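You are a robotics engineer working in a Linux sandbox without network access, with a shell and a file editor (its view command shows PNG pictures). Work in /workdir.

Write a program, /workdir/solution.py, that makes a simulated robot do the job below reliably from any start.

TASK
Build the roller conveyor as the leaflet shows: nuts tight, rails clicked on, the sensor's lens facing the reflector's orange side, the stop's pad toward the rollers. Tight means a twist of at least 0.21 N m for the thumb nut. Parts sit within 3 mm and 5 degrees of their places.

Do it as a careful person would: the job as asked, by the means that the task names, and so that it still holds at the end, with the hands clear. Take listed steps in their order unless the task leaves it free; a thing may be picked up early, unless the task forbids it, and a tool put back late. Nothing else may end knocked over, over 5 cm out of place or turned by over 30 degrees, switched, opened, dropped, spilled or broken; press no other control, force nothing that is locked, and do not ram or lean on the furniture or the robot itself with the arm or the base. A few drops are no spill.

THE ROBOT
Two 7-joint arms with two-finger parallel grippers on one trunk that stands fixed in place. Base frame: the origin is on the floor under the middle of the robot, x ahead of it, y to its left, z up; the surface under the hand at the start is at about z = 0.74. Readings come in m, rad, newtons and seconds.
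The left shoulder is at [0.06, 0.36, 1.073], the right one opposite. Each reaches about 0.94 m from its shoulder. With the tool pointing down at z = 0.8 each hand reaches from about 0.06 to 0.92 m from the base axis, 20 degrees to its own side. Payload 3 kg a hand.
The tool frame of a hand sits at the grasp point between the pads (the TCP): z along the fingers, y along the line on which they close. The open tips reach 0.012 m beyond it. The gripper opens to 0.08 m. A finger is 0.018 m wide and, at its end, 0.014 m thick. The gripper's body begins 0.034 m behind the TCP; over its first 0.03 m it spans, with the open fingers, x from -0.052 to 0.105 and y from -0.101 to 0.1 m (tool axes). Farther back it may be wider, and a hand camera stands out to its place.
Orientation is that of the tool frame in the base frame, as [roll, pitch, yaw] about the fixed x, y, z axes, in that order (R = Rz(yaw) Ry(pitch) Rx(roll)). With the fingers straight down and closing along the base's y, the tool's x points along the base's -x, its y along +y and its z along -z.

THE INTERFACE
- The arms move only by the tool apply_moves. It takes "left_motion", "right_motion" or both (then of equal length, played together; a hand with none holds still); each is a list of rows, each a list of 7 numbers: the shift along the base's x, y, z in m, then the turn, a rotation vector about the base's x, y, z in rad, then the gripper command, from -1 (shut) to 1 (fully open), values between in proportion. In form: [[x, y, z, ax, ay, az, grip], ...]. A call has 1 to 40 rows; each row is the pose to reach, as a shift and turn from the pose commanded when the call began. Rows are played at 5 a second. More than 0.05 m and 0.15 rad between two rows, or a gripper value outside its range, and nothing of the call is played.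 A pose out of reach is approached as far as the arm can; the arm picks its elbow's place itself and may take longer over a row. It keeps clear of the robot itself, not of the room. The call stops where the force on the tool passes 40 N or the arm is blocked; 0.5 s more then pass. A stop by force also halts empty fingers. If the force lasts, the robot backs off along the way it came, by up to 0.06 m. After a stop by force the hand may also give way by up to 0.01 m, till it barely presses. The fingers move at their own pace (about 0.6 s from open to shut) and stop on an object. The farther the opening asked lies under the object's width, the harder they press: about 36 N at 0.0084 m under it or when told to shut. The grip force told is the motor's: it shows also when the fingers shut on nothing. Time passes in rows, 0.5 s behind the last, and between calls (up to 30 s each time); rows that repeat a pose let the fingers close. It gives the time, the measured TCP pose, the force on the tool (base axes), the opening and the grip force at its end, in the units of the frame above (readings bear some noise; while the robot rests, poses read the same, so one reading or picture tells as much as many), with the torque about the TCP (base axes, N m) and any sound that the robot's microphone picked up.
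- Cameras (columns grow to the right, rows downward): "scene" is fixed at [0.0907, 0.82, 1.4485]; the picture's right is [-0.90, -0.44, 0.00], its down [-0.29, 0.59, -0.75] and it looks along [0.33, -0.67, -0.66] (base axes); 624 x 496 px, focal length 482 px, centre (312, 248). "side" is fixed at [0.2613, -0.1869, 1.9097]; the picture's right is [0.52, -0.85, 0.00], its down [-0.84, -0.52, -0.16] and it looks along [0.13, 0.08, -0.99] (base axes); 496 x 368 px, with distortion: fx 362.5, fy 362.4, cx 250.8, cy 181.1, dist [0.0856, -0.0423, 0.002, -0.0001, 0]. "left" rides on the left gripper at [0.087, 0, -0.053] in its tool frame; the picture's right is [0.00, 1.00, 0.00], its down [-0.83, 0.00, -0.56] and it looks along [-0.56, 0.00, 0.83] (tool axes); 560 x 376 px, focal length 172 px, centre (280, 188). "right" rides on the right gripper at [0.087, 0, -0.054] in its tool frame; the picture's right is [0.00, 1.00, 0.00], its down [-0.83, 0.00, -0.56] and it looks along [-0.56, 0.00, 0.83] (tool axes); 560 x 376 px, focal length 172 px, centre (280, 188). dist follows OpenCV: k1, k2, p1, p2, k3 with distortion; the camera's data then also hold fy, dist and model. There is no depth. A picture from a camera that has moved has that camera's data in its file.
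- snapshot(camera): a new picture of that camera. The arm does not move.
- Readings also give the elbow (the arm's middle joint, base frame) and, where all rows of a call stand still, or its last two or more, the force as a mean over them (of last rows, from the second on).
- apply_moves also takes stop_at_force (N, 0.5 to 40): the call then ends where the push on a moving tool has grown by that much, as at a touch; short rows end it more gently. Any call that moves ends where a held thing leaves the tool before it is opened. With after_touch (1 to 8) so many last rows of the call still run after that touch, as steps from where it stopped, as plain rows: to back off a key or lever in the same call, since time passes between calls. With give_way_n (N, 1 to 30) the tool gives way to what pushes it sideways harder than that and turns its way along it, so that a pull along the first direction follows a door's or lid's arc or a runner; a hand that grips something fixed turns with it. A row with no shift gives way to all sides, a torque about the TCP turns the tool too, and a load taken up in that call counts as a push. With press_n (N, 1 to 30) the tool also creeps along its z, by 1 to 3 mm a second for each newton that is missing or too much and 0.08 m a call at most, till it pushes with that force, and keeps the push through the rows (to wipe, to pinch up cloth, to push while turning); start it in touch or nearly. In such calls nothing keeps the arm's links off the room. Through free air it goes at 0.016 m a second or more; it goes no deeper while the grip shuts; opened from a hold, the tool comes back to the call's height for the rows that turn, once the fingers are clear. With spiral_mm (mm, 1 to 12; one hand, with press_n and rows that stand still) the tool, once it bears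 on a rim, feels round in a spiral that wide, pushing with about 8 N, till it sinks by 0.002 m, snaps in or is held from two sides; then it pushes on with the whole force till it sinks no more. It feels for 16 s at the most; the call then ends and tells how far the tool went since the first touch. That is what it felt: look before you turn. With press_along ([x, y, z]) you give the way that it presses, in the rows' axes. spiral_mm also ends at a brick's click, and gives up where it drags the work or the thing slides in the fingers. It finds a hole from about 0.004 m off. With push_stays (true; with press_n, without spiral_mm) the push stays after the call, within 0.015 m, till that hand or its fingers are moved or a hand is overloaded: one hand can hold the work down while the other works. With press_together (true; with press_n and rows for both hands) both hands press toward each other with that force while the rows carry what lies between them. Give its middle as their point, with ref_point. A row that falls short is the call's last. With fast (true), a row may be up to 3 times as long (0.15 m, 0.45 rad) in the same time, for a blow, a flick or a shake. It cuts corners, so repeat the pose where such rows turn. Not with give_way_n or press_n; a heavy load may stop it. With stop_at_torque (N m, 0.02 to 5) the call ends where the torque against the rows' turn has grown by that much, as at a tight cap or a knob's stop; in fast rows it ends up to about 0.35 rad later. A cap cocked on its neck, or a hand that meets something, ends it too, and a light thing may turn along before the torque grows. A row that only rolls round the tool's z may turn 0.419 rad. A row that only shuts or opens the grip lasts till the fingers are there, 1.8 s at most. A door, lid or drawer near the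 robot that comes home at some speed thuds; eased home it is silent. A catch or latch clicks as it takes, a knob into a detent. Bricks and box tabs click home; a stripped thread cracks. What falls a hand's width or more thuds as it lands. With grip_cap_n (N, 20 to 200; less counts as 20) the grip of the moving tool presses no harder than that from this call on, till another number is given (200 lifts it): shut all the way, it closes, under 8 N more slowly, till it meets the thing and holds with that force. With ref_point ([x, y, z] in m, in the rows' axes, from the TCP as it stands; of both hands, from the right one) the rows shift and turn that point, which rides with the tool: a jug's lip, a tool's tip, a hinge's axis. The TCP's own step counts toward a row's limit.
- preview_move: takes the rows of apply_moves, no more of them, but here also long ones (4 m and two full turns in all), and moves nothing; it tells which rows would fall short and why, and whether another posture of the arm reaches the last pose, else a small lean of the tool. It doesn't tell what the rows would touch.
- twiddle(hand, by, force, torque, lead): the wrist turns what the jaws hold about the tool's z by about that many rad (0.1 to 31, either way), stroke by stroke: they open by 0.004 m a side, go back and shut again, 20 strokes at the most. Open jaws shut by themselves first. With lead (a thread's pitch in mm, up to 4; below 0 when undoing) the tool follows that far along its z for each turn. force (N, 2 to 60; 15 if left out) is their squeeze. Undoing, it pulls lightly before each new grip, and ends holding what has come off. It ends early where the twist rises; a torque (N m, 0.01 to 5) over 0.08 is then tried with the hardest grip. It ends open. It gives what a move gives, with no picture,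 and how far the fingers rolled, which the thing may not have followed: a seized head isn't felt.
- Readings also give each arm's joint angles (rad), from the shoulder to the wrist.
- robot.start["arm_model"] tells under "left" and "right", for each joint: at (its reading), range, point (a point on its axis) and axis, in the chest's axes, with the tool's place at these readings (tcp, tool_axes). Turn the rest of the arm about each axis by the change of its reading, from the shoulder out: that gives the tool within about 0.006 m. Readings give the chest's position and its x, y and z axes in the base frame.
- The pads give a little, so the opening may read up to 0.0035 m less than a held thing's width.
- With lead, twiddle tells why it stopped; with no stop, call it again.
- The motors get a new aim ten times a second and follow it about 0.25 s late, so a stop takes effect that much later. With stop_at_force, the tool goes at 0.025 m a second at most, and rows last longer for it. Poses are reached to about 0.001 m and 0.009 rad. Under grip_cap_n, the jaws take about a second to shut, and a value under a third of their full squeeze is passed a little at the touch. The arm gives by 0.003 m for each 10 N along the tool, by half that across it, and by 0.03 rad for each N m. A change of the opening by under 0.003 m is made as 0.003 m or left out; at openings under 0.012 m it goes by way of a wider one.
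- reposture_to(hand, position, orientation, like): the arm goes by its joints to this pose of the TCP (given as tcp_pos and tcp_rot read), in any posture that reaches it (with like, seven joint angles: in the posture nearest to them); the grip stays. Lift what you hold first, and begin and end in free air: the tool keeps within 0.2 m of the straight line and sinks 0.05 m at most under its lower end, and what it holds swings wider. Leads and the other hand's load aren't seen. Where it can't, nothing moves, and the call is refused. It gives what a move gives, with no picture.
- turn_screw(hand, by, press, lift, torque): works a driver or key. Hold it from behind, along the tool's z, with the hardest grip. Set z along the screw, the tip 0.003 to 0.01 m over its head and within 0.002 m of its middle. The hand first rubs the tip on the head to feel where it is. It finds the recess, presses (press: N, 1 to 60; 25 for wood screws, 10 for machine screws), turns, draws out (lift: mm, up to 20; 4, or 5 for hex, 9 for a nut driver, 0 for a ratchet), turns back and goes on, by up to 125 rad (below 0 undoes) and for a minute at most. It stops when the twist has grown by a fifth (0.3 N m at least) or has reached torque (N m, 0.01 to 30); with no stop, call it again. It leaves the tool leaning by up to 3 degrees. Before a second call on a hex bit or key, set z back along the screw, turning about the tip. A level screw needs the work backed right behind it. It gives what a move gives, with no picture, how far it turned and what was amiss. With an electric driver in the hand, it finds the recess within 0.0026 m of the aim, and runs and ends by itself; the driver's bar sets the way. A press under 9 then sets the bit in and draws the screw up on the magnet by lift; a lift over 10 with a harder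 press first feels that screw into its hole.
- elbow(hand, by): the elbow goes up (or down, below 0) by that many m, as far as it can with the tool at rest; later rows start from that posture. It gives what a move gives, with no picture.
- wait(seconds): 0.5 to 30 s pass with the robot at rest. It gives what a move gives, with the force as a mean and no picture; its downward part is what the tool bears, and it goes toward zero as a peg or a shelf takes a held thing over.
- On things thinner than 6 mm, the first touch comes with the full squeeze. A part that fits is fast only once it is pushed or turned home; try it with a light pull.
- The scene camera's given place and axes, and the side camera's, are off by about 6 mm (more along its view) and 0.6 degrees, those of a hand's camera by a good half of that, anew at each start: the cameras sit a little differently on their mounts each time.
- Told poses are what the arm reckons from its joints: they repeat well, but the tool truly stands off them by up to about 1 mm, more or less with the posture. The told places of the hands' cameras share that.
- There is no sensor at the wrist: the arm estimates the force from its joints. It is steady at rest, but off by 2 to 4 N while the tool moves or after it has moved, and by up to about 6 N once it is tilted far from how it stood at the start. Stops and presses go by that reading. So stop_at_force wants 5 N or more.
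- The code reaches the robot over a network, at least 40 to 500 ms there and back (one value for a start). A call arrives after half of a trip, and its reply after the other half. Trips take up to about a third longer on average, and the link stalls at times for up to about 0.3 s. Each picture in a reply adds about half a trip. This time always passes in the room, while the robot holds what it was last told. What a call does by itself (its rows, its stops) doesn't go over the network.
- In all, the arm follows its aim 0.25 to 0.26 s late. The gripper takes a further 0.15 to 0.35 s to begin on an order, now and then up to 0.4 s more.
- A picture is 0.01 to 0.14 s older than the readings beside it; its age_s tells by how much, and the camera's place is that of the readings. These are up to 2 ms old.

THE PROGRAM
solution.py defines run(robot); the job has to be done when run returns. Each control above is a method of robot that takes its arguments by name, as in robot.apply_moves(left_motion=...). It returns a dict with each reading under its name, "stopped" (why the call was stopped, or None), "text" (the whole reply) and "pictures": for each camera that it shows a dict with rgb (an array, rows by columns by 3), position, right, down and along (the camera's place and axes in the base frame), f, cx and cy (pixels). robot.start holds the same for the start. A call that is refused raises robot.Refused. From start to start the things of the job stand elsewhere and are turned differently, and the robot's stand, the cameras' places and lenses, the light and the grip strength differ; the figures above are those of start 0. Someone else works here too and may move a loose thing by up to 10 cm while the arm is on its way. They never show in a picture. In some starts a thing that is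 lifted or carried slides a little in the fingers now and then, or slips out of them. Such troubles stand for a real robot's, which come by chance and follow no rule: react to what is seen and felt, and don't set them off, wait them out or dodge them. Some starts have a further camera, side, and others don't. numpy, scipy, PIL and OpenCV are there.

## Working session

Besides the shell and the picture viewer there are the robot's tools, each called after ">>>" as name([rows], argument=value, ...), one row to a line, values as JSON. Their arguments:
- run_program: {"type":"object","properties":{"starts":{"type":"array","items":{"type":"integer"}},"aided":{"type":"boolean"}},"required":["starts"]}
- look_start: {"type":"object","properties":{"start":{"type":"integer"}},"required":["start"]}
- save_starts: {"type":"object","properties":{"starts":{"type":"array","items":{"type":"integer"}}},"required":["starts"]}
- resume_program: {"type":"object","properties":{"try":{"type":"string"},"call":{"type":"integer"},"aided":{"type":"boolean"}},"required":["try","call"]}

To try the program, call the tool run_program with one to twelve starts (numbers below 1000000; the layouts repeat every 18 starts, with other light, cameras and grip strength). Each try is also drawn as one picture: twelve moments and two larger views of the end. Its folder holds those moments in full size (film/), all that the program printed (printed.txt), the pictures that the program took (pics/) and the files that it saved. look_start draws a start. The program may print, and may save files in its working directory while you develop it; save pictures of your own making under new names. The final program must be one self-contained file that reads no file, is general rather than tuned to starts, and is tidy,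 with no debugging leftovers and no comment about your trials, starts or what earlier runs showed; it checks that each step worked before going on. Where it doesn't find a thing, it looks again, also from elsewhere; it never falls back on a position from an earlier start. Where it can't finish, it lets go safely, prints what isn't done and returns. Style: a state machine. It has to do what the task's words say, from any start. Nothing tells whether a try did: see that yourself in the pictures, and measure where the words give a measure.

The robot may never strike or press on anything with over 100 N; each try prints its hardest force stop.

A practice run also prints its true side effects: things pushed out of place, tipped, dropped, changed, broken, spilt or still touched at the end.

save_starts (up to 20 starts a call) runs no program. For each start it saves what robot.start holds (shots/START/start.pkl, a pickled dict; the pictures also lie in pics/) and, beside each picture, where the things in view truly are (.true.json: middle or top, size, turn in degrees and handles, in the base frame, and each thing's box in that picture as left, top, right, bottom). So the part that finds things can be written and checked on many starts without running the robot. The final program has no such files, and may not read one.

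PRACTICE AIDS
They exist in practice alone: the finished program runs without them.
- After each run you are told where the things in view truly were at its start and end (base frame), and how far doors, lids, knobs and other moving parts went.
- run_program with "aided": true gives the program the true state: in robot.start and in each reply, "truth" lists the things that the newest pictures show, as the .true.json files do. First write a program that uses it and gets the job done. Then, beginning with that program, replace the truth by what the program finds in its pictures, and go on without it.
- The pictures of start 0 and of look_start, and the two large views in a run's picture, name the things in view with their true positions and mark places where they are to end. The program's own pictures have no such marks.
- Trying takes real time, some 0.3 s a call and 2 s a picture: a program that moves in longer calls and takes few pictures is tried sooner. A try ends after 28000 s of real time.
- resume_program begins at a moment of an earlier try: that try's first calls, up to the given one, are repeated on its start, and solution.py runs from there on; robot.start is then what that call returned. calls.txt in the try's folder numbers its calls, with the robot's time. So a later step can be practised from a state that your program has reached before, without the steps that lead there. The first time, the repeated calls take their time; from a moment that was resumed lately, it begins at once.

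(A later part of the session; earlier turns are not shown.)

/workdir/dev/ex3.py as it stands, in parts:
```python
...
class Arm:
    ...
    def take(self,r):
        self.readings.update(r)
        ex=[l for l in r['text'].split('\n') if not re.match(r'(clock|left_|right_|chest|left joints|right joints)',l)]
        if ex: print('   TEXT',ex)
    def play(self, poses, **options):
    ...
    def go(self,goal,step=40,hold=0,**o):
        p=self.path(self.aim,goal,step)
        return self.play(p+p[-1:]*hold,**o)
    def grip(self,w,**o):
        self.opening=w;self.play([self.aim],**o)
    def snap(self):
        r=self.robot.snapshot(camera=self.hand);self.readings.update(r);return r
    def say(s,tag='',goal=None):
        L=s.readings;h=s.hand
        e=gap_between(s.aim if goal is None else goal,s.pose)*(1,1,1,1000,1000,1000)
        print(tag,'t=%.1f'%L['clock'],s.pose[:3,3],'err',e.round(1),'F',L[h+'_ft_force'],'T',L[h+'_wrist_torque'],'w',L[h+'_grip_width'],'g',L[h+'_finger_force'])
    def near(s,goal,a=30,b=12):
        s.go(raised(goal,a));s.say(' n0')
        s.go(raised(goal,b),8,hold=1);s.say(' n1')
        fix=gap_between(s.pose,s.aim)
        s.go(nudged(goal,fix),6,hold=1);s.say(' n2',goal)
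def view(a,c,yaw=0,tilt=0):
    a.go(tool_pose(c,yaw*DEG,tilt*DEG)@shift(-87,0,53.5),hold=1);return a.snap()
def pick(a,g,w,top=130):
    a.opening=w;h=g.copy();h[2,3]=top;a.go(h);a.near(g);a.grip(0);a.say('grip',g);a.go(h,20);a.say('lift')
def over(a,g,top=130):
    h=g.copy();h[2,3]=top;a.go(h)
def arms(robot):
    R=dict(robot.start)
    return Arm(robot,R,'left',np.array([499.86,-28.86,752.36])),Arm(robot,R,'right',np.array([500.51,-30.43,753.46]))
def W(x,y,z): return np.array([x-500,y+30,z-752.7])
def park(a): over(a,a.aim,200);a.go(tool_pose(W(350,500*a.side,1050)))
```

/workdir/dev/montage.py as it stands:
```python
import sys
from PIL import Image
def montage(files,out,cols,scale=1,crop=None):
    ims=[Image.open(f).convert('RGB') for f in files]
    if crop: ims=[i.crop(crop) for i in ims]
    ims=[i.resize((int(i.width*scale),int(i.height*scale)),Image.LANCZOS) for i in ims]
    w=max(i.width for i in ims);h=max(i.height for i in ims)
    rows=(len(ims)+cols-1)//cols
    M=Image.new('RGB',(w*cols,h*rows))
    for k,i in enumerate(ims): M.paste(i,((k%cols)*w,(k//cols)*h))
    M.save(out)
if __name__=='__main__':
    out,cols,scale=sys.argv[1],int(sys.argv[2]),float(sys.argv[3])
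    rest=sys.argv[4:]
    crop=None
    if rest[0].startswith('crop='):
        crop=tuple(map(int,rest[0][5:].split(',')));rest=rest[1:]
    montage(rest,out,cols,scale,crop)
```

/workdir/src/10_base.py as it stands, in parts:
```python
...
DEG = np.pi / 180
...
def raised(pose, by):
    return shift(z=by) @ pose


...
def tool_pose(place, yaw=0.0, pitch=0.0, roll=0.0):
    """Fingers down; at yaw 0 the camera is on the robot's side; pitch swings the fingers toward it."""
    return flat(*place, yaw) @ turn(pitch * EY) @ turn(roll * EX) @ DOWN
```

```bash
cd /workdir && grep -v "^ n[012]" runs/011_start0/printed.txt | cut -c1-250 | head -110 | sed 's/ F \[[^]]*\]//; s/  */ /g'; cd dev; ls ../runs/011_start0/pics/*left.png | xargs -n1 basename | tr '\n' ' '; python montage.py ../v/a.png 3 1.1 $(ls ../runs/011_start0/pics/*left.png | tail -12)
```

```text
grip t=124.7 [-121.56 355.56 31.34] err [-0.1 -0.1 0. -2.1 -3.8 -3.5] T [-0.09, 0.33, -0.19] w 0.0039 g 35.6
lift t=126.4 [-120.56 356.46 150.64] err [ 0.9 0.8 0.6 -2.9 -2.8 -3.5] T [-0.23, 0.09, -0.4] w 0.0039 g 36.4
down t=137.8 [-44.66 -0.64 44.04] err [ 0.3 -0.6 0. 4. -0.6 4.8] T [0.16, 0.5, -0.14] w 0.0039 g 36.0
open t=139.5 [-44.56 -0.54 44.34] err [ 0.4 -0.5 0.3 2. -0.6 4.8] T [-0.21, 0.4, -0.11] w 0.02 g 0.1
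grip t=153.6 [-205.86 144.16 9.04] err [ 0.1 0.2 -0.3 3. -3.6 2.2] T [-0.21, 0.14, -0.09] w 0.0265 g 36.1
lift t=155.8 [-205.66 144.66 130.44] err [0.3 0.7 0.4 1. 3.6 4.2] T [-0.2, 0.13, -0.26] w 0.0265 g 35.4
 TEXT ["stopped in row 8 (left hand): the force on the tool changed by as much as was asked; the commanded pose now lies on the row's line, as far along as the tool got"]
STOPPED stopped in row 8 (left hand): the force on the tool changed by as much as was asked; the commanded pose now lies on the row's line, as far along as the tool got
down t=164.3 [89.04 -0.64 37.04] err [ 0.1 -0.6 0. 1.1 1.1 -3.8] T [-0.12, -0.05, 0.0] w 0.0265 g 35.5
st0 t=167.2 [88.94 1.06 36.74] err [ 0. 1.1 -0. 1. 3.3 5.8] T [-0.21, 0.0, -0.21] w 0.0268 g 22.0
 open [-0.21, -0.01, -0.2]
st1 t=173.2 [89.14 -1.64 36.94] err [ 0.2 -1.6 0.4 -4.7 -2.4 8.8] T [-0.38, 0.22, -0.24] w 0.0265 g 17.5
 open [-0.22, 0.3, -0.23]
st2 t=179.7 [89.14 -1.54 36.94] err [ 0.2 -1.5 0.6 -4.7 0.4 4.8] T [-0.1, 0.25, -0.24] w 0.0265 g 17.4
 open [-0.06, 0.3, -0.28]
st3 t=186.3 [88.94 -1.24 36.64] err [ 0. -1.2 0.6 -1. -1.8 3.8] T [-0.41, 0.08, -0.31] w 0.0265 g 17.6
 open [-0.36, 0.09, -0.33]
st4 t=192.7 [89.54 -1.74 36.24] err [ 0.6 -1.7 0.5 -1.8 4.7 3.8] T [-0.24, 0.19, -0.28] w 0.0265 g 16.8
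 open [-0.15, 0.22, -0.27]
st5 t=198.8 [88.54 -0.74 36.14] err [-0.4 -0.7 0.6 -7.5 0.4 6.8] T [-0.37, 0.2, -0.15] w 0.0265 g 17.0
 open [-0.32, 0.19, -0.17]
st6 t=205.2 [88.74 -1.04 35.84] err [-0.2 -1. 0.6 -6.8 3.9 6.8] T [-0.28, 0.12, -0.27] w 0.0265 g 17.0
 open [-0.23, 0.14, -0.28]
st7 t=211.5 [88.94 -1.14 35.74] err [ 0. -1.1 0.7 -5.4 2.5 6.8] T [-0.27, 0.0, -0.21] w 0.0265 g 17.4
 open [-0.2, 0.01, -0.26]
st8 t=217.6 [88.84 -1.24 35.44] err [-0.1 -1.2 0.6 -1.1 1.1 6.8] T [-0.43, 0.22, -0.15] w 0.0265 g 17.4
 open [-0.38, 0.26, -0.17]
st9 t=224.3 [89.64 -1.94 34.84] err [ 0.7 -1.9 0.3 -6.1 -1. 1.8] T [-0.32, 0.16, -0.23] w 0.0265 g 17.9
 open [-0.22, 0.22, -0.23]
st10 t=230.4 [88.44 -0.54 35.24] err [-0.5 -0.5 1. -1.1 4. 3.8] T [-0.36, 0.17, -0.25] w 0.0265 g 17.4
 open [-0.14, 0.28, -0.3]
st11 t=236.3 [88.04 -0.24 34.74] err [-0.9 -0.2 0.7 -6.1 0.4 6.8] T [-0.3, 0.04, -0.1] w 0.0265 g 17.3
 open [-0.32, 0.07, -0.24]
st12 t=242.6 [88.34 -0.74 34.44] err [-0.6 -0.7 0.7 -2.5 2.5 3.8] T [-0.43, 0.28, -0.29] w 0.0265 g 17.6
 open [-0.39, 0.29, -0.31]
st13 t=249.4 [88.44 -0.64 34.34] err [-0.5 -0.6 0.8 -4.7 4.6 5.8] T [-0.23, 0.1, -0.14] w 0.0263 g 20.8
 open [-0.23, 0.19, -0.15]
st14 t=255.1 [88.44 -0.64 34.14] err [-0.5 -0.6 0.9 -5.4 2.5 4.8] T [-0.32, 0.41, -0.18] w 0.0265 g 17.0
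 open [-0.24, 0.42, -0.21]
st15 t=261.5 [88.14 -0.44 33.84] err [-0.8 -0.4 0.8 -3.2 -1. -0.2] T [-0.27, 0.32, -0.24] w 0.0265 g 17.3
 open [-0.18, 0.17, -0.22]
st16 t=267.5 [88.24 -0.54 33.44] err [-0.7 -0.5 0.7 -2.5 2.5 6.8] T [-0.13, 0.15, -0.37] w 0.0265 g 17.7
 open [-0.09, 0.11, -0.33]
st17 t=273.6 [88.34 -0.64 33.14] err [-0.6 -0.6 0.6 -2.6 5.4 4.8] T [-0.33, 0.1, -0.36] w 0.0265 g 16.8
 open [-0.14, 0.17, -0.31]
st18 t=280.3 [88.34 -0.74 32.84] err [-0.6 -0.7 0.6 -1.8 3.2 6.8] T [-0.16, 0.17, -0.21] w 0.0265 g 17.3
 open [-0.12, 0.15, -0.1]
st19 t=286.6 [88.34 -0.54 32.84] err [-0.6 -0.5 0.8 -4. 1.1 6.8] T [-0.54, 0.3, -0.06] w 0.0263 g 21.3
 open [-0.45, 0.34, -0.2]
st20 t=292.6 [87.74 -0.14 32.34] err [-1.2 -0.1 0.5 -4. 3.9 4.8] T [-0.31, -0.18, -0.28] w 0.0265 g 17.4
 open [-0.28, -0.15, -0.12]
st21 t=298.6 [88.04 -0.14 32.24] err [-0.9 -0.1 0.7 -2.5 6.8 1.8] T [-0.03, 0.1, -0.15] w 0.0265 g 17.5
 open [-0.22, 0.09, -0.15]
st22 t=304.5 [87.84 -0.44 32.14] err [-1.1 -0.4 0.9 -3.3 1.8 3.8] T [-0.56, 0.59, -0.25] w 0.0265 g 17.7
 open [-0.41, 0.37, -0.12]
st23 t=310.5 [87.94 -0.34 31.84] err [-1. -0.3 0.8 -3.3 4.7 6.8] T [-0.4, 0.24, -0.22] w 0.0265 g 17.4
 open [-0.33, 0.33, -0.25]
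st24 t=316.8 [87.84 -0.54 31.54] err [-1.1 -0.5 0.8 -1.1 4. 4.8] T [-0.07, 0.09, -0.13] w 0.0265 g 17.1
 open [-0.18, 0.06, -0.23]
st25 t=322.9 [87.74 -0.24 31.84] err [-1.2 -0.2 1.3 -4. 6.8 -0.2] T [-0.17, 0.13, -0.46] w 0.0265 g 17.3
 open [-0.14, 0.16, -0.29]
st26 t=328.9 [88.14 -0.84 31.24] err [-0.8 -0.8 0.9 -1.1 1.1 1.8] T [-0.35, 0.25, -0.11] w 0.0268 g 18.9
 open [-0.33, 0.32, -0.13]
st27 t=335.9 [87.64 -0.24 30.74] err [-1.3 -0.2 0.7 1. 3.2 3.8] T [-0.17, 0.26, -0.09] w 0.0268 g 17.8
 open [-0.09, 0.2, -0.16]
st28 t=342.6 [87.64 -0.24 30.94] err [-1.3 -0.2 1.1 -1.8 4.7 6.8] T [-0.16, 0.12, -0.12] w 0.0268 g 19.6
 open [-0.08, 0.24, -0.3]
st29 t=348.9 [87.74 -0.04 31.04] err [-1.2 -0. 1.5 -2.6 5.4 4.8] T [-0.31, 0.29, -0.05] w 0.0268 g 17.8
 open [-0.22, 0.2, -0.16]
 TEXT ['fingers rolled: 0.995', 'strokes: 1']
tq0.3 t=359.8 [90.34 -1.64 31.34] err [ 1.4 -1.6 1.8 -2.4 -5.1 -995. ] T [-0.19, -0.09, -0.3] w 0.0416 g 0.2
 TEXT ['fingers rolled: 0.995', 'strokes: 1']
tq0.4 t=369.4 [90.04 -0.94 29.54] err [ 1.1 -0.9 0. 0.4 4.5 -1005. ] T [-0.05, 0.01, -0.12] w 0.0419 g 0.0
 TEXT ['fingers rolled: 0.995', 'strokes: 1']
tq0.5 t=378.6 [88.84 -1.04 28.54] err [ -0.1 -1. -1. 0.5 -7.5 -998. ] T [-0.21, -0.05, -0.29] w 0.0419 g 0.1
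 TEXT ['fingers rolled: 0.995', 'strokes: 1']
tq0.7 t=388.0 [89.54 -1.14 29.84] err [ 0.6 -1.1 0.3 -0.3 3.2 -1002. ] T [-0.32, 0.23, -0.14] w 0.0416 g 0.0
 TEXT ['fingers rolled: 0.995', 'strokes: 1']
tq1.0 t=397.0 [89.14 -1.04 29.94] err [ 0.2 -1. 0.4 1.8 -3.8 -993. ] T [-0.32, 0.05, -0.21] w 0.0416 g 0.0
 TEXT ['fingers rolled: 0.995', 'strokes: 1']
tq1.5 t=405.9 [89.44 -1.14 29.24] err [ 0.5 -1.1 -0.3 0.9 -0.8 -1003. ] T [-0.44, 0.53, -0.11] w 0.0426 g 0.0
grip t=418.6 [-188.56 80.56 9.24] err [-0.6 -0.4 -0.1 0. -0.4 0.2] T [-0.09, 0.0, -0.2] w 0.0265 g 36.1
lift t=420.6 [-187.66 81.26 129.64] err [ 0.3 0.3 -0.4 2. -0.4 0.2] T [-0.26, 0.4, -0.23] w 0.0265 g 35.8
 TEXT ["stopped in row 9 (left hand): the force on the tool changed by as much as was asked; the commanded pose now lies on the row's line, as far along as the tool got"]
STOPPED stopped in row 9 (left hand): the force on the tool changed by as much as was asked; the commanded pose now lies on the row's line, as far along as the tool got
down t=429.3 [-88.76 -0.64 36.14] err [ 0.1 -0.6 -0.9 0.3 -2.5 -3.8] T [-0.27, 0.24, -0.23] w 0.0265 g 35.8
 TEXT ['fingers rolled: 1.571', 'strokes: 2']
tw0 t=436.6 [-88.36 -0.04 35.94] err [ 0.5 -0. -0.2 -3.2 -1. -3.2] T [-0.28, 0.0, -0.04] w 0.0416 g 0.0
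 TEXT ['fingers rolled: 1.571', 'strokes: 2']
tw1 t=446.0 [-88.56 -1.64 35.84] err [ 0.3 -1.6 -0. 1. 1.8 1.8] T [-0.19, 0.29, -0.34] w 0.0413 g 0.1
 TEXT ['fingers rolled: 1.571', 'strokes: 2']
tw2 t=455.4 [-88.66 -1.54 35.34] err [ 0.2 -1.5 -0.3 -2.5 2.5 1.8] T [-0.42, 0.16, -0.11] w 0.0413 g 0.1
 TEXT ['fingers rolled: 1.571', 'strokes: 2']
tw3 t=464.7 [-88.06 -1.84 35.24] err [ 0.8 -1.8 -0.1 0.4 -0.4 -3.2] T [-0.14, 0.3, -0.14] w 0.0413 g 0.0
 TEXT ['fingers rolled: 1.571', 'strokes: 2']
tw4 t=474.1 [-88.96 -1.14 34.64] err [-0.1 -1.1 -0.5 -4. 4. -0.2] T [-0.13, 0.21, -0.25] w 0.0413 g 0.1
 TEXT ['fingers rolled: 1.571', 'strokes: 2']
tw5 t=483.5 [-88.56 -1.44 34.74] err [ 0.3 -1.4 -0.1 1.1 -1.1 -0.2] T [-0.32, 0.35, -0.26] w 0.0413 g 0.0
 TEXT ['fingers rolled: 1.571', 'strokes: 2']
tw6 t=493.0 [-88.26 -1.74 34.34] err [ 0.6 -1.7 -0.3 -2.5 2.5 -0.2] T [-0.15, 0.19, -0.35] w 0.0413 g 0.0
 TEXT ['fingers rolled: 1.571', 'strokes: 2']
tw7 t=502.4 [-88.66 -1.64 34.04] err [ 0.2 -1.6 -0.4 1.8 1. 3.8] T [-0.29, 0.24, -0.2] w 0.0413 g 0.1
 TEXT ['fingers rolled: 1.571', 'strokes: 2']
tw8 t=511.8 [-88.66 -1.44 33.94] err [ 0.2 -1.4 -0.2 -0.4 3.2 -3.2] T [-0.07, 0.07, -0.28] w 0.0413 g 0.1
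 TEXT ['fingers rolled: 1.571', 'strokes: 2']
tw9 t=521.1 [-88.86 -1.54 34.14] err [ 0. -1.5 0.2 2.4 1.8 -0.2] T [-0.31, 0.39, -0.15] w 0.0413 g 0.2
 TEXT ['fingers rolled: 1.571', 'strokes: 2']
tw10 t=530.5 [-88.26 -2.04 33.14] err [ 0.6 -2. -0.5 0.4 -0.4 -0.2] T [-0.19, 0.42, -0.16] w 0.0413 g 0.1
Traceback (most recent call last):
108_left.png 114_left.png 116_left.png 120_left.png 131_left.png 134_left.png 137_left.png 272_left.png 288_left.png 296_left.png 299_left.png 301_left.png 
```

View /workdir/v/a.png

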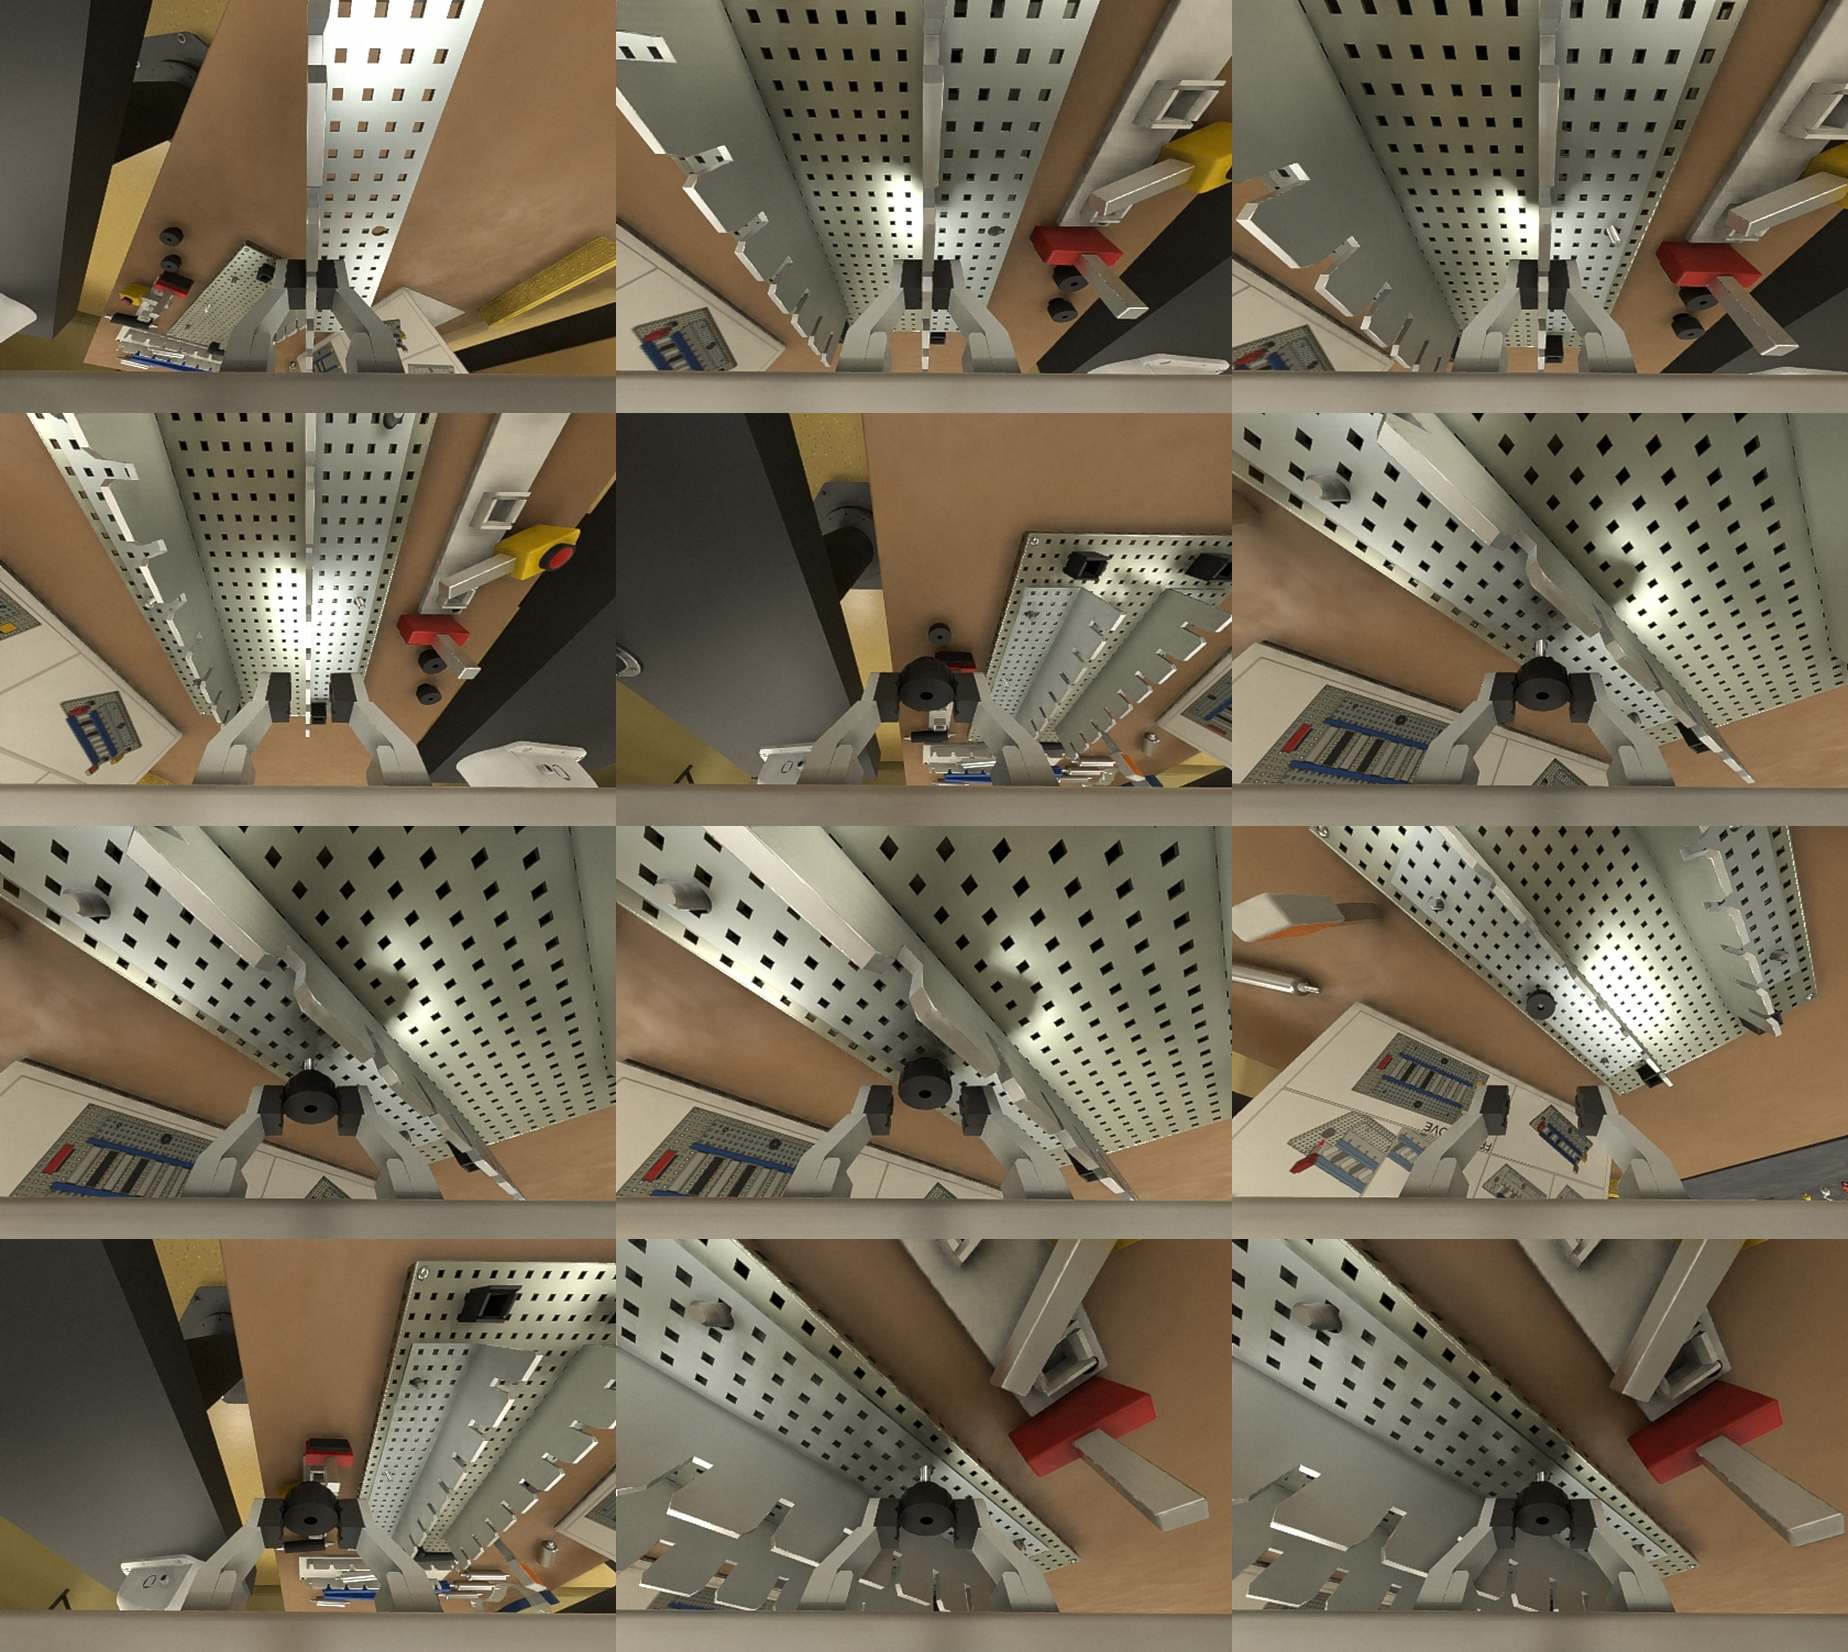

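```bash
cd /workdir && awk '$2>139 && $2<146' runs/011_start0/calls.txt
cat src/10_base.py dev/ex3.py - > solution.py <<'E'
def run(robot):
    l,r=arms(robot)
    for (x,y),side in (((294,114),1),((312,51),-1)):
        g=tool_pose(W(x,y,740+22),-90*DEG)
        pick(l,g,38)
        T=tool_pose((side*88.9,0,15+22),45*DEG)
        over(l,T);l.go(raised(T,4),15)
        l.go(raised(l.aim,-12),1,stop_at_force=8);l.say('down',T)
        l.grip(35);l.snap()
        z=26
        at=lambda z,a:tool_pose((side*88.9,-.5,z),a*DEG)
        l.go(at(z,45))
        for k in range(27):
            if side==1:
                l.grip(0,grip_cap_n=20)
                rr=l.play([at(z-j/16,45-22.5*j) for j in (1,2,3,4,4)],stop_at_torque=.5);l.say('st%d'%k)
                l.grip(35);print('     open',l.readings['left_wrist_torque'])
            else:
                rr=robot.twiddle(hand='left',by=1.5,lead=1,torque=.35);l.take(rr);l.aim=l.pose;l.say('tw%d'%k,at(z,45))
                l.opening=35
            l.go(at(z,45))
            if rr['stopped']: break
        l.snap()
        for tq in (.3,.4,.5,.7,1.,1.5) if side==1 else (.35,.35,.45):
            rr=robot.twiddle(hand='left',by=1,lead=1,torque=tq);l.take(rr);l.aim=l.pose;l.say('tq%.1f'%tq,at(z,45));l.opening=35;l.go(at(z,45),grip_cap_n=200)
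        l.opening=36;over(l,l.aim);l.snap()
    park(l)
    for (x,y,yaw),s in zip([(700,-330,0),(700,-386,0),(375,-498,-7)],(-119,-51,-85)):
        pick(r,tool_pose(W(x,y,750+7),yaw*DEG),32);r.snap()
        T=tool_pose((0,s,35+7+11),0);over(r,T);r.near(raised(T,14));r.snap()
        r.go(raised(r.aim,-14),2,stop_at_force=8);r.say('down',T);r.grip(24);r.say('open',T);r.snap();over(r,T);r.snap()
    pick(r,tool_pose(W(497,-399,757),3*DEG),24);r.snap()
    T=tool_pose((45,0,62),90*DEG);over(r,T);r.near(raised(T,12));r.snap()
    r.go(raised(r.aim,-16),2,stop_at_force=8);r.say('down',T);r.snap()
    for k in range(8):
        r.go(raised(r.aim,-1));r.say('push',T)
    r.go(raised(r.pose,4));r.say('pull',T)
    r.go(T);r.grip(24);over(r,T);r.snap()
    pick(r,tool_pose(W(640,-185,819),-29*DEG),30,170);r.snap()
    T=tool_pose((60,172,79),90*DEG);over(r,T,170);r.near(raised(T,19));r.snap()
    r.go(raised(r.aim,-22),2,stop_at_force=8);r.say('down',T);r.snap()
    for k in range(8):
        r.go(raised(r.aim,-1));r.say('push',T)
    r.go(raised(r.pose,3));r.say('pull',T)
    r.go(raised(r.pose,-3));r.say('back',T);r.grip(24);over(r,T,170);r.snap()
E
```

```text
95 139.5 s apply_moves
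96 140.5 s apply_moves
97 140.6 s snapshot
98 141.6 s apply_moves
```

>>> resume_program(try="011_start0", call=98)

```text
start 0: the program ran to its end; ended at 902 s after 314 calls; force stops 0; side effects: none; picture: runs/012_start0/film.png
truly, at the start (base frame, m): side frame middle [0.475, 0.225, 0.766], turned 175.0 degrees; side frame middle [0.413, 0.431, 0.766], turned 132.0 degrees; steel roller middle [0.428, -0.189, 0.763], turned -6.0 degrees; steel roller middle [0.425, -0.323, 0.756], turned -77.0 degrees; steel roller middle [0.463, -0.002, 0.763], turned 73.0 degrees; steel roller middle [0.375, -0.498, 0.75], turned -97.0 degrees; rubber roller middle [0.307, -0.215, 0.75], turned 100.0 degrees; steel roller middle [0.522, -0.117, 0.763], turned 32.0 degrees; rubber roller middle [0.555, -0.246, 0.75], turned 96.0 degrees; steel roller middle [0.773, -0.24, 0.75], turned -150.0 degrees; light sensor middle [0.311, -0.063, 0.763], turned -66.0 degrees; reflector middle [0.64, -0.185, 0.782], turned 151.0 degrees; end stop middle [0.335, 0.005, 0.775], turned -92.0 degrees; thumb nut middle [0.294, 0.114, 0.749], turned -12.0 degrees; guide rail middle [0.497, -0.399, 0.749], turned 3.0 degrees; thumb nut middle [0.312, 0.051, 0.749], turned -107.0 degrees
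truly, at the end (base frame, m): side frame middle [0.573, -0.029, 0.779], turned 90.0 degrees; side frame middle [0.428, -0.029, 0.779], turned -90.0 degrees; steel roller middle [0.501, -0.152, 0.788], turned -89.0 degrees; steel roller middle [0.425, -0.323, 0.756], turned -77.0 degrees; steel roller middle [0.501, -0.082, 0.788], turned 90.0 degrees; steel roller middle [0.5, -0.117, 0.788], turned -91.0 degrees; rubber roller middle [0.307, -0.215, 0.75], turned 100.0 degrees; steel roller middle [0.696, -0.44, 0.75], turned 94.0 degrees; rubber roller middle [0.555, -0.246, 0.75], turned 96.0 degrees; steel roller middle [0.773, -0.24, 0.75], turned -150.0 degrees; light sensor middle [0.311, -0.063, 0.763], turned -66.0 degrees; reflector middle [0.56, 0.142, 0.795], turned -90.0 degrees; end stop middle [0.335, 0.005, 0.775], turned -92.0 degrees; thumb nut middle [0.589, -0.03, 0.765], turned 96.0 degrees; guide rail middle [0.545, -0.029, 0.808], turned 90.0 degrees; thumb nut middle [0.411, -0.03, 0.765], turned 3.0 degrees
12 g 36.0
 n0 t=875.0 [ 139.89 -155.37   97.24] err [-0.1 -0.4  0.9 -1.5 -6.  -5.4] F [-0.5, -0.4, -2.3] T [0.15, -0.24, -0.05] w 0.0302 g 0.0
 n1 t=876.4 [ 140.09 -155.97   78.74] err [ 0.1 -1.   0.4 -1.9 -4.7 -3.4] F [-2.1, -0.6, -1.8] T [0.12, -0.35, 0.02] w 0.0302 g 0.0
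 n2 t=877.9 [ 139.89 -154.77   66.24] err [-0.1  0.2 -0.1 -5.9  1.  -3.5] F [-0.5, 0.6, -2.4] T [0.0, -0.11, 0.04] w 0.0302 g 0.1
grip t=879.0 [ 139.79 -154.77   66.14] err [-0.2  0.2 -0.2 -6.7  1.5 -3.5] F [-0.9, 0.6, -2.7] T [-0.02, -0.14, 0.04] w 0.0133 g 36.2
lift t=880.8 [ 140.29 -155.47  170.54] err [ 0.3 -0.5  0.5 -6.3  0.1 -3.5] F [-1.3, 0.4, -1.3] T [0.1, -0.18, -0.02] w 0.0133 g 36.2
 n0 t=885.9 [ 60.79 171.53 128.74] err [ 0.8 -0.5  0.7  7.  -1.6 -8.2] F [-0.8, 1.1, -1.3] T [-0.01, -0.19, -0.2] w 0.0133 g 36.1
 n1 t=887.2 [ 60.39 171.23 110.64] err [ 0.4 -0.8  0.6  7.  -1.6 -0.2] F [0.7, 1.8, -1.6] T [-0.14, -0.16, -0.01] w 0.0133 g 35.8
 n2 t=888.6 [ 59.69 172.43  97.24] err [-0.3  0.4 -0.8 -4.  -5.6 -0.2] F [-0.7, 1.0, -3.4] T [-0.03, -0.11, -0.18] w 0.0133 g 36.5
down t=891.5 [ 59.79 173.03  79.04] err [-0.2  1.   0.  -2.  -3.6 -0.2] F [0.4, 0.5, 2.8] T [0.03, -0.31, 0.01] w 0.0133 g 36.4
push t=892.4 [ 60.29 173.03  79.04] err [ 0.3  1.   0.  -2.   1.6 -0.2] F [-2.8, 0.5, 6.0] T [-0.08, -0.24, 0.03] w 0.0133 g 35.3
push t=893.1 [ 60.09 172.93  79.04] err [ 0.1  0.9  0.   0.  -1.6  0.8] F [-1.3, 1.6, 7.5] T [0.01, -0.29, 0.0] w 0.0133 g 36.2
push t=893.9 [ 60.09 173.13  79.04] err [ 0.1  1.1  0.  -2.  -1.6  0.8] F [-1.6, -0.5, 9.4] T [-0.1, -0.24, -0.01] w 0.0133 g 36.3
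push t=894.7 [ 60.29 173.03  78.94] err [ 0.3  1.  -0.1  0.  -0.6  0.8] F [-2.4, 0.2, 10.6] T [-0.07, -0.2, -0.01] w 0.0133 g 35.9
push t=895.5 [ 60.29 173.43  78.84] err [ 0.3  1.4 -0.2 -4.   0.6 -0.2] F [-2.6, -0.7, 11.9] T [-0.27, -0.12, -0.01] w 0.0133 g 36.2
push t=896.2 [ 60.49 173.43  78.84] err [ 0.5  1.4 -0.2 -2.   0.6 -0.2] F [-3.3, -0.3, 13.5] T [-0.22, -0.05, 0.0] w 0.0133 g 35.7
push t=897.0 [ 60.69 173.53  78.84] err [ 0.7  1.5 -0.2 -2.   1.6 -0.2] F [-4.2, -0.7, 15.2] T [-0.26, -0.05, 0.0] w 0.0133 g 36.4
push t=897.8 [ 60.79 173.73  78.84] err [ 0.8  1.7 -0.2 -4.   1.6 -0.2] F [-4.8, -1.3, 17.2] T [-0.31, 0.0, -0.01] w 0.0133 g 35.6
pull t=898.5 [ 60.59 173.63  81.84] err [ 0.6  1.6  2.8 -4.   1.6 -0.2] F [-1.9, -0.9, -2.2] T [0.1, -0.34, -0.11] w 0.0133 g 36.4
back t=899.3 [ 60.89 173.53  79.64] err [ 0.9  1.5  0.6 -4.   1.6 -0.2] F [-0.8, 0.1, -2.7] T [-0.06, -0.14, -0.04] w 0.0133 g 35.7
```

```bash
cd /workdir; grep -v "^ n[012]" runs/012_start0/printed.txt | grep -v STOPPED| cut -c1-220 | sed 's/  */ /g; s/the commanded pose.*//' | awk '!/^(st[0-9] |st1[0-7] |tw[0-9] |tw1[0-8] | open| TEXT ..fingers rolled: 1.(5|49))/'
```

```text
grip t=153.6 [-206.16 144.26 9.74] err [-0.2 0.3 0.4 0. 1.6 -3.8] F [-0.6, 1.5, -0.8] T [-0.11, 0.19, -0.23] w 0.0265 g 35.8
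lift t=155.8 [-205.96 144.16 130.84] err [ 0. 0.2 0.8 -2. 1.6 0.2] F [-0.1, 1.0, -2.4] T [-0.2, 0.09, -0.24] w 0.0265 g 35.8
 TEXT ["stopped in row 9 (left hand): the force on the tool changed by as much as was asked; 
down t=164.5 [88.54 -1.14 37.04] err [-0.4 -1.1 0. 1.8 0.4 -2.8] F [0.0, -1.1, -1.9] T [-0.01, 0.08, -0.07] w 0.0265 g 36.1
st18 t=312.2 [90.04 -2.44 26.04] err [ 1.1 -1.9 0.3 -3.2 -3.8 5.8] F [5.0, -7.3, -1.0] T [-0.35, 0.05, -0.15] w 0.0268 g 17.3
st19 t=320.5 [89.74 -2.14 25.94] err [ 0.8 -1.6 0.2 -5.4 -3.1 1.8] F [2.5, -6.1, -1.6] T [-0.48, 0.07, -0.2] w 0.0268 g 17.0
st20 t=328.5 [89.44 -1.94 25.64] err [ 0.5 -1.4 -0.1 -6.1 -3.8 1.8] F [2.7, -6.3, -1.1] T [-0.19, 0.41, -0.2] w 0.0268 g 17.5
st21 t=336.5 [89.84 -2.44 25.74] err [ 0.9 -1.9 -0. -1.7 -2.5 8.8] F [3.9, -7.3, -2.0] T [-0.2, 0.09, -0.21] w 0.0268 g 17.5
st22 t=344.7 [89.64 -1.94 25.64] err [ 0.7 -1.4 -0.1 -2.5 -0.3 3.8] F [1.2, -4.6, -0.9] T [-0.32, 0.09, -0.25] w 0.0268 g 17.3
st23 t=352.4 [89.74 -2.04 25.54] err [ 0.8 -1.5 -0.2 -2.5 -3.1 3.8] F [5.3, -8.9, -3.2] T [-0.31, 0.35, -0.08] w 0.0268 g 17.1
st24 t=360.8 [88.24 -0.74 25.84] err [-0.7 -0.2 0.1 -1.1 1.1 12.8] F [-0.5, -3.0, -2.0] T [-0.31, 0.08, 0.03] w 0.0273 g 19.2
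 TEXT ['stopped in row 3 (left hand): the torque grew by the amount asked; 
st25 t=367.9 [90.24 -0.74 26.04] err [0. 0. 0. 0. 0. 0.] F [-3.3, -1.5, -1.4] T [-0.21, 0.0, -0.14] w 0.0273 g 17.2
 TEXT ['fingers rolled: 0.995', 'strokes: 1']
tq0.3 t=377.9 [89.84 -1.64 25.74] err [ 0.9 -1.1 -0.3 -1.6 -8.1 -1004. ] F [-0.9, 1.9, 0.0] T [-0.26, -0.07, -0.23] w 0.0429 g 0.1
 TEXT ['fingers rolled: 0.995', 'strokes: 1']
tq0.4 t=388.1 [89.44 -1.34 26.34] err [ 0.5 -0.8 0.3 -0. -2.2 -998. ] F [-1.6, -0.7, -1.2] T [-0.18, -0.03, -0.23] w 0.0429 g 0.1
 TEXT ['fingers rolled: 0.995', 'strokes: 1']
tq0.5 t=397.5 [89.14 -1.04 25.64] err [ 0.2 -0.5 -0.4 -3.1 4.5 -1002. ] F [1.1, 0.7, -2.0] T [-0.13, 0.23, -0.23] w 0.0419 g 0.0
 TEXT ['fingers rolled: 0.995', 'strokes: 1']
tq0.7 t=406.6 [89.34 -1.34 26.44] err [ 0.4 -0.8 0.4 0.5 -3.1 -993. ] F [-1.1, -0.6, -2.9] T [-0.19, 0.06, -0.07] w 0.0419 g 0.0
 TEXT ['fingers rolled: 0.995', 'strokes: 1']
tq1.0 t=415.5 [89.34 -1.24 26.14] err [ 0.4 -0.7 0.1 1.6 0.5 -1005. ] F [-1.2, 0.1, -0.6] T [-0.16, 0.08, -0.23] w 0.0419 g 0.1
 TEXT ['fingers rolled: 0.995', 'strokes: 1']
tq1.5 t=424.5 [89.54 -1.54 26.04] err [ 0.6 -1. 0. -1.1 -5.8 -1000. ] F [0.5, 0.8, -2.0] T [-0.24, 0.13, -0.14] w 0.0419 g 0.0
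grip t=437.6 [-187.96 80.76 9.94] err [ 0. -0.2 0.6 -3. 0.4 0.2] F [0.1, 0.1, -0.6] T [-0.3, 0.23, -0.16] w 0.0265 g 36.1
lift t=439.5 [-188.16 81.06 129.54] err [-0.2 0.1 -0.5 2. 3.6 0.2] F [-0.7, -0.3, -0.9] T [-0.35, 0.0, -0.24] w 0.0265 g 36.2
 TEXT ["stopped in row 10 (left hand): the force on the tool changed by as much as was asked; 
down t=448.3 [-89.36 -1.14 31.54] err [-0.5 -1.1 -5.5 -5.9 6.8 -5.8] F [0.1, -2.7, -1.5] T [-0.33, 0.14, -0.14] w 0.0265 g 36.3
tw19 t=660.6 [-88.86 -1.24 25.44] err [ 0. -0.7 -0.6 6.1 0.2 -1498. ] F [0.2, 0.2, -2.5] T [-0.16, 0.12, -0.16] w 0.0424 g 0.1
tw20 t=671.1 [-89.26 -0.94 25.54] err [ -0.4 -0.4 -0.5 0.8 -5.5 -1503. ] F [0.8, -1.1, -1.7] T [0.09, 0.16, -0.12] w 0.0421 g 0.1
tw21 t=682.0 [-88.76 -1.44 26.04] err [ 0.1 -0.9 0. -1.8 1. -1496. ] F [0.5, -0.6, -1.8] T [-0.2, 0.21, -0.19] w 0.0419 g 0.0
tw22 t=692.5 [-88.76 -1.24 25.84] err [ 0.1 -0.7 -0.2 1.6 3.4 -1505. ] F [1.4, 0.8, -0.5] T [-0.27, 0.36, -0.27] w 0.0416 g 0.1
tw23 t=703.2 [-88.86 -1.24 25.84] err [ 0. -0.7 -0.2 -0.5 -3.3 -1494. ] F [-0.2, 0.2, -0.6] T [-0.41, 0.16, -0.25] w 0.0416 g 0.1
tw24 t=713.8 [-88.76 -1.24 25.74] err [ 0.1 -0.7 -0.3 -2. 7.6 -1499. ] F [1.0, -0.4, -1.6] T [-0.16, 0.3, -0.18] w 0.0421 g 0.0
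tw25 t=725.4 [-88.96 -1.04 25.94] err [ -0.1 -0.5 -0.1 1.9 -3.2 -1496. ] F [1.3, -0.9, -0.1] T [-0.08, 0.17, -0.08] w 0.0426 g 0.1
tw26 t=737.3 [-89.26 -0.74 26.04] err [ -0.4 -0.2 0. 1.8 -2.1 -1503. ] F [0.6, 1.2, -1.4] T [-0.44, 0.28, -0.23] w 0.0416 g 0.0
 TEXT ['fingers rolled: 0.995', 'strokes: 1']
tq0.3 t=748.5 [-88.96 -0.94 26.04] err [ -0.1 -0.4 0. -2.2 1.5 -1005. ] F [0.8, 0.9, -0.4] T [-0.39, 0.37, -0.3] w 0.0416 g 0.0
 TEXT ['fingers rolled: 0.995', 'strokes: 1']
tq0.3 t=758.9 [-88.56 -1.14 26.24] err [ 0.3 -0.6 0.2 0.3 -3.2 -991. ] F [1.1, 0.9, -2.5] T [-0.34, 0.2, -0.35] w 0.0416 g 0.1
 TEXT ['fingers rolled: 0.995', 'strokes: 1']
tq0.5 t=769.2 [-88.56 -0.64 25.74] err [ 0.3 -0.1 -0.3 0.5 -3.1 -1003. ] F [-0.3, 0.7, -2.1] T [-0.3, 0.13, -0.13] w 0.0416 g 0.1
grip t=786.7 [ 199.29 -300.17 3.84] err [-0.7 -0.2 -0.5 -1.6 0. -0.6] F [0.1, 0.6, -0.8] T [0.08, -0.13, 0.1] w 0.019 g 36.5
lift t=788.6 [ 198.89 -299.77 129.84] err [-1.1 0.2 -0.2 -1.6 2. -0.6] F [-0.2, 0.9, -1.1] T [0.08, -0.07, -0.1] w 0.019 g 36.3
down t=796.4 [ 0.79 -120.67 55.04] err [ 0.8 -1.7 2. -1.6 -2. -1.6] F [-1.0, -2.5, 1.6] T [-0.2, -0.16, 0.05] w 0.019 g 36.0
open t=798.1 [ 0.79 -120.77 55.04] err [ 0.8 -1.8 2. -1.6 -2. -0.6] F [-0.5, 1.4, -2.1] T [-0.17, -0.17, 0.05] w 0.0239 g 0.0
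grip t=806.9 [ 199.69 -355.97 4.54] err [-0.3 0. 0.2 -1.6 -2. -1.6] F [-0.2, 0.4, -1.9] T [0.17, -0.05, 0.01] w 0.019 g 35.9
lift t=808.9 [ 198.69 -355.97 130.24] err [-1.3 0. 0.2 -1.6 0. -1.6] F [0.3, 1.2, -1.5] T [-0.06, -0.15, 0.04] w 0.019 g 36.0
down t=817.1 [ -0.01 -50.97 53.24] err [-0. 0. 0.2 -1.6 -2. -0.6] F [-0.8, 0.5, -1.5] T [0.05, -0.12, 0.04] w 0.0187 g 36.1
open t=818.6 [ -0.11 -50.97 53.34] err [-0.1 0. 0.3 -1.6 -2. -1.6] F [-0.8, 0.5, -0.9] T [0.05, -0.13, 0.04] w 0.0239 g 0.0
grip t=827.7 [-124.91 -467.47 4.84] err [ 0.1 0.5 0.5 1.6 -0.2 1.6] F [0.8, 1.5, -2.0] T [-0.11, -0.14, 0.04] w 0.0187 g 36.5
lift t=829.6 [-126.11 -467.87 129.94] err [-1.1 0.1 -0.1 1.6 -0.2 1.6] F [-1.1, 0.7, -3.1] T [-0.03, -0.27, -0.18] w 0.0187 g 36.5
down t=839.6 [ 0.19 -85.57 52.44] err [ 0.2 -0.6 -0.6 -0.6 2. 1.6] F [-1.6, -2.1, 0.3] T [-0.05, -0.41, -0.14] w 0.0187 g 36.0
open t=840.8 [ -0.41 -84.77 53.34] err [-0.4 0.2 0.3 -0.6 2. 1.6] F [-1.6, 0.5, -0.8] T [0.02, -0.34, -0.07] w 0.0237 g 0.0
grip t=849.5 [ -3.41 -369.37 4.04] err [-0.4 -0.4 -0.3 1.8 -3.9 1.2] F [-1.5, 0.0, -0.8] T [0.07, -0.3, -0.04] w 0.0112 g 36.2
lift t=851.5 [ -4.61 -369.17 130.04] err [-1.6 -0.2 0. -3.7 1.8 0.2] F [-0.1, 1.9, -3.2] T [-0.16, -0.13, -0.1] w 0.0112 g 36.3
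 TEXT ["stopped in row 6 (right hand): the force on the tool changed by as much as was asked; 
down t=860.2 [45.19 0.63 67.24] err [ 0.2 0.6 5.2 -5. 5.6 6.8] F [-1.1, 2.4, -1.9] T [-0.18, -0.19, -0.04] w 0.0112 g 36.8
push t=861.1 [45.39 0.63 67.34] err [ 0.4 0.6 5.3 -5. 5.6 6.8] F [-1.9, 4.2, -1.5] T [-0.19, -0.17, 0.01] w 0.0112 g 35.9
push t=861.8 [45.39 0.63 67.24] err [ 0.4 0.6 5.2 -5. 5.6 6.8] F [-2.8, 3.8, 0.6] T [-0.22, -0.15, -0.03] w 0.0112 g 35.8
push t=862.6 [45.19 0.53 64.94] err [0.2 0.5 2.9 5. 3.6 1.8] F [-2.6, 4.5, -1.9] T [-0.15, -0.12, -0.03] w 0.0112 g 36.0
push t=863.4 [44.99 0.73 63.94] err [-0. 0.7 1.9 -0. 3.6 3.8] F [-1.9, 3.5, -2.2] T [-0.11, -0.01, -0.14] w 0.0112 g 36.7
push t=864.2 [45.09 0.63 63.44] err [0.1 0.6 1.4 2. 3.6 3.8] F [-2.2, 3.9, -2.1] T [-0.09, -0.07, -0.11] w 0.0112 g 36.2
push t=864.9 [45.09 0.63 63.14] err [0.1 0.6 1.1 4. 1.6 3.8] F [-2.4, 3.7, -1.6] T [-0.03, -0.11, -0.11] w 0.0112 g 36.1
push t=865.7 [45.19 0.73 62.94] err [0.2 0.7 0.9 5. 0.4 1.8] F [-5.9, 2.3, 2.4] T [-0.05, -0.28, -0.13] w 0.0112 g 35.5
push t=866.5 [45.19 0.73 62.94] err [0.2 0.7 0.9 5. 1.6 1.8] F [-8.5, 1.4, 6.7] T [-0.08, -0.23, -0.12] w 0.0112 g 35.9
pull t=867.3 [45.19 0.53 66.44] err [0.2 0.5 4.4 4. 1.6 1.8] F [-3.1, 1.7, -1.0] T [0.12, -0.18, -0.07] w 0.0112 g 36.0
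grip t=879.0 [ 139.79 -154.77 66.14] err [-0.2 0.2 -0.2 -6.7 1.5 -3.5] F [-0.9, 0.6, -2.7] T [-0.02, -0.14, 0.04] w 0.0133 g 36.2
lift t=880.8 [ 140.29 -155.47 170.54] err [ 0.3 -0.5 0.5 -6.3 0.1 -3.5] F [-1.3, 0.4, -1.3] T [0.1, -0.18, -0.02] w 0.0133 g 36.2
down t=891.5 [ 59.79 173.03 79.04] err [-0.2 1. 0. -2. -3.6 -0.2] F [0.4, 0.5, 2.8] T [0.03, -0.31, 0.01] w 0.0133 g 36.4
push t=892.4 [ 60.29 173.03 79.04] err [ 0.3 1. 0. -2. 1.6 -0.2] F [-2.8, 0.5, 6.0] T [-0.08, -0.24, 0.03] w 0.0133 g 35.3
push t=893.1 [ 60.09 172.93 79.04] err [ 0.1 0.9 0. 0. -1.6 0.8] F [-1.3, 1.6, 7.5] T [0.01, -0.29, 0.0] w 0.0133 g 36.2
push t=893.9 [ 60.09 173.13 79.04] err [ 0.1 1.1 0. -2. -1.6 0.8] F [-1.6, -0.5, 9.4] T [-0.1, -0.24, -0.01] w 0.0133 g 36.3
push t=894.7 [ 60.29 173.03 78.94] err [ 0.3 1. -0.1 0. -0.6 0.8] F [-2.4, 0.2, 10.6] T [-0.07, -0.2, -0.01] w 0.0133 g 35.9
push t=895.5 [ 60.29 173.43 78.84] err [ 0.3 1.4 -0.2 -4. 0.6 -0.2] F [-2.6, -0.7, 11.9] T [-0.27, -0.12, -0.01] w 0.0133 g 36.2
push t=896.2 [ 60.49 173.43 78.84] err [ 0.5 1.4 -0.2 -2. 0.6 -0.2] F [-3.3, -0.3, 13.5] T [-0.22, -0.05, 0.0] w 0.0133 g 35.7
push t=897.0 [ 60.69 173.53 78.84] err [ 0.7 1.5 -0.2 -2. 1.6 -0.2] F [-4.2, -0.7, 15.2] T [-0.26, -0.05, 0.0] w 0.0133 g 36.4
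push t=897.8 [ 60.79 173.73 78.84] err [ 0.8 1.7 -0.2 -4. 1.6 -0.2] F [-4.8, -1.3, 17.2] T [-0.31, 0.0, -0.01] w 0.0133 g 35.6
pull t=898.5 [ 60.59 173.63 81.84] err [ 0.6 1.6 2.8 -4. 1.6 -0.2] F [-1.9, -0.9, -2.2] T [0.1, -0.34, -0.11] w 0.0133 g 36.4
back t=899.3 [ 60.89 173.53 79.64] err [ 0.9 1.5 0.6 -4. 1.6 -0.2] F [-0.8, 0.1, -2.7] T [-0.06, -0.14, -0.04] w 0.0133 g 35.7
```

```bash
cd /workdir
cat src/10_base.py dev/ex3.py - > solution.py <<'E'
import time
def run(robot):
    l,r=arms(robot);t0=time.time()
    r.opening=24
    T=tool_pose((45,0,62),90*DEG);over(r,T,170);r.go(T,15);r.grip(0)
    for k in range(9):
        r.go(raised(r.aim,-1));r.say('push',T)
    r.go(raised(T,1));r.say('rel',T)
    r.go(raised(T,3));r.say('pull',T)
    r.go(T);r.grip(24);over(r,T,150);r.opening=80
    for c,yaw,tilt in (((0,-60,170),0,25),((-100,-60,150),0,-10),((-130,60,150),0,-10),((0,-200,150),90,0)): view(r,c,yaw,tilt)
    park(r);print('real',time.time()-t0)
    at=lambda z,a:tool_pose((-88.9,-1,z),a*DEG)
    l.opening=35;over(l,at(26,45),170);l.go(at(26,45),20);l.grip(0);l.say('g')
    for a in (44,43,42,41,40,38,36,34,30,25,20,15,10,5,0,-10,-20,-30):
        l.go(at(26,a),hold=2);l.say('a%d'%a)
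    l.grip(35);l.say('open');l.go(at(26,45))
    for tq in (.25,.3,.4,.5,.7,1.):
        rr=robot.twiddle(hand='left',by=1,lead=1,torque=tq,force=60);l.take(rr);l.aim=l.pose;l.say('tq%.2f'%tq,at(26,45));l.opening=35;l.go(at(26,45))
    print('real',time.time()-t0)
E
```

```text
(no output)
```

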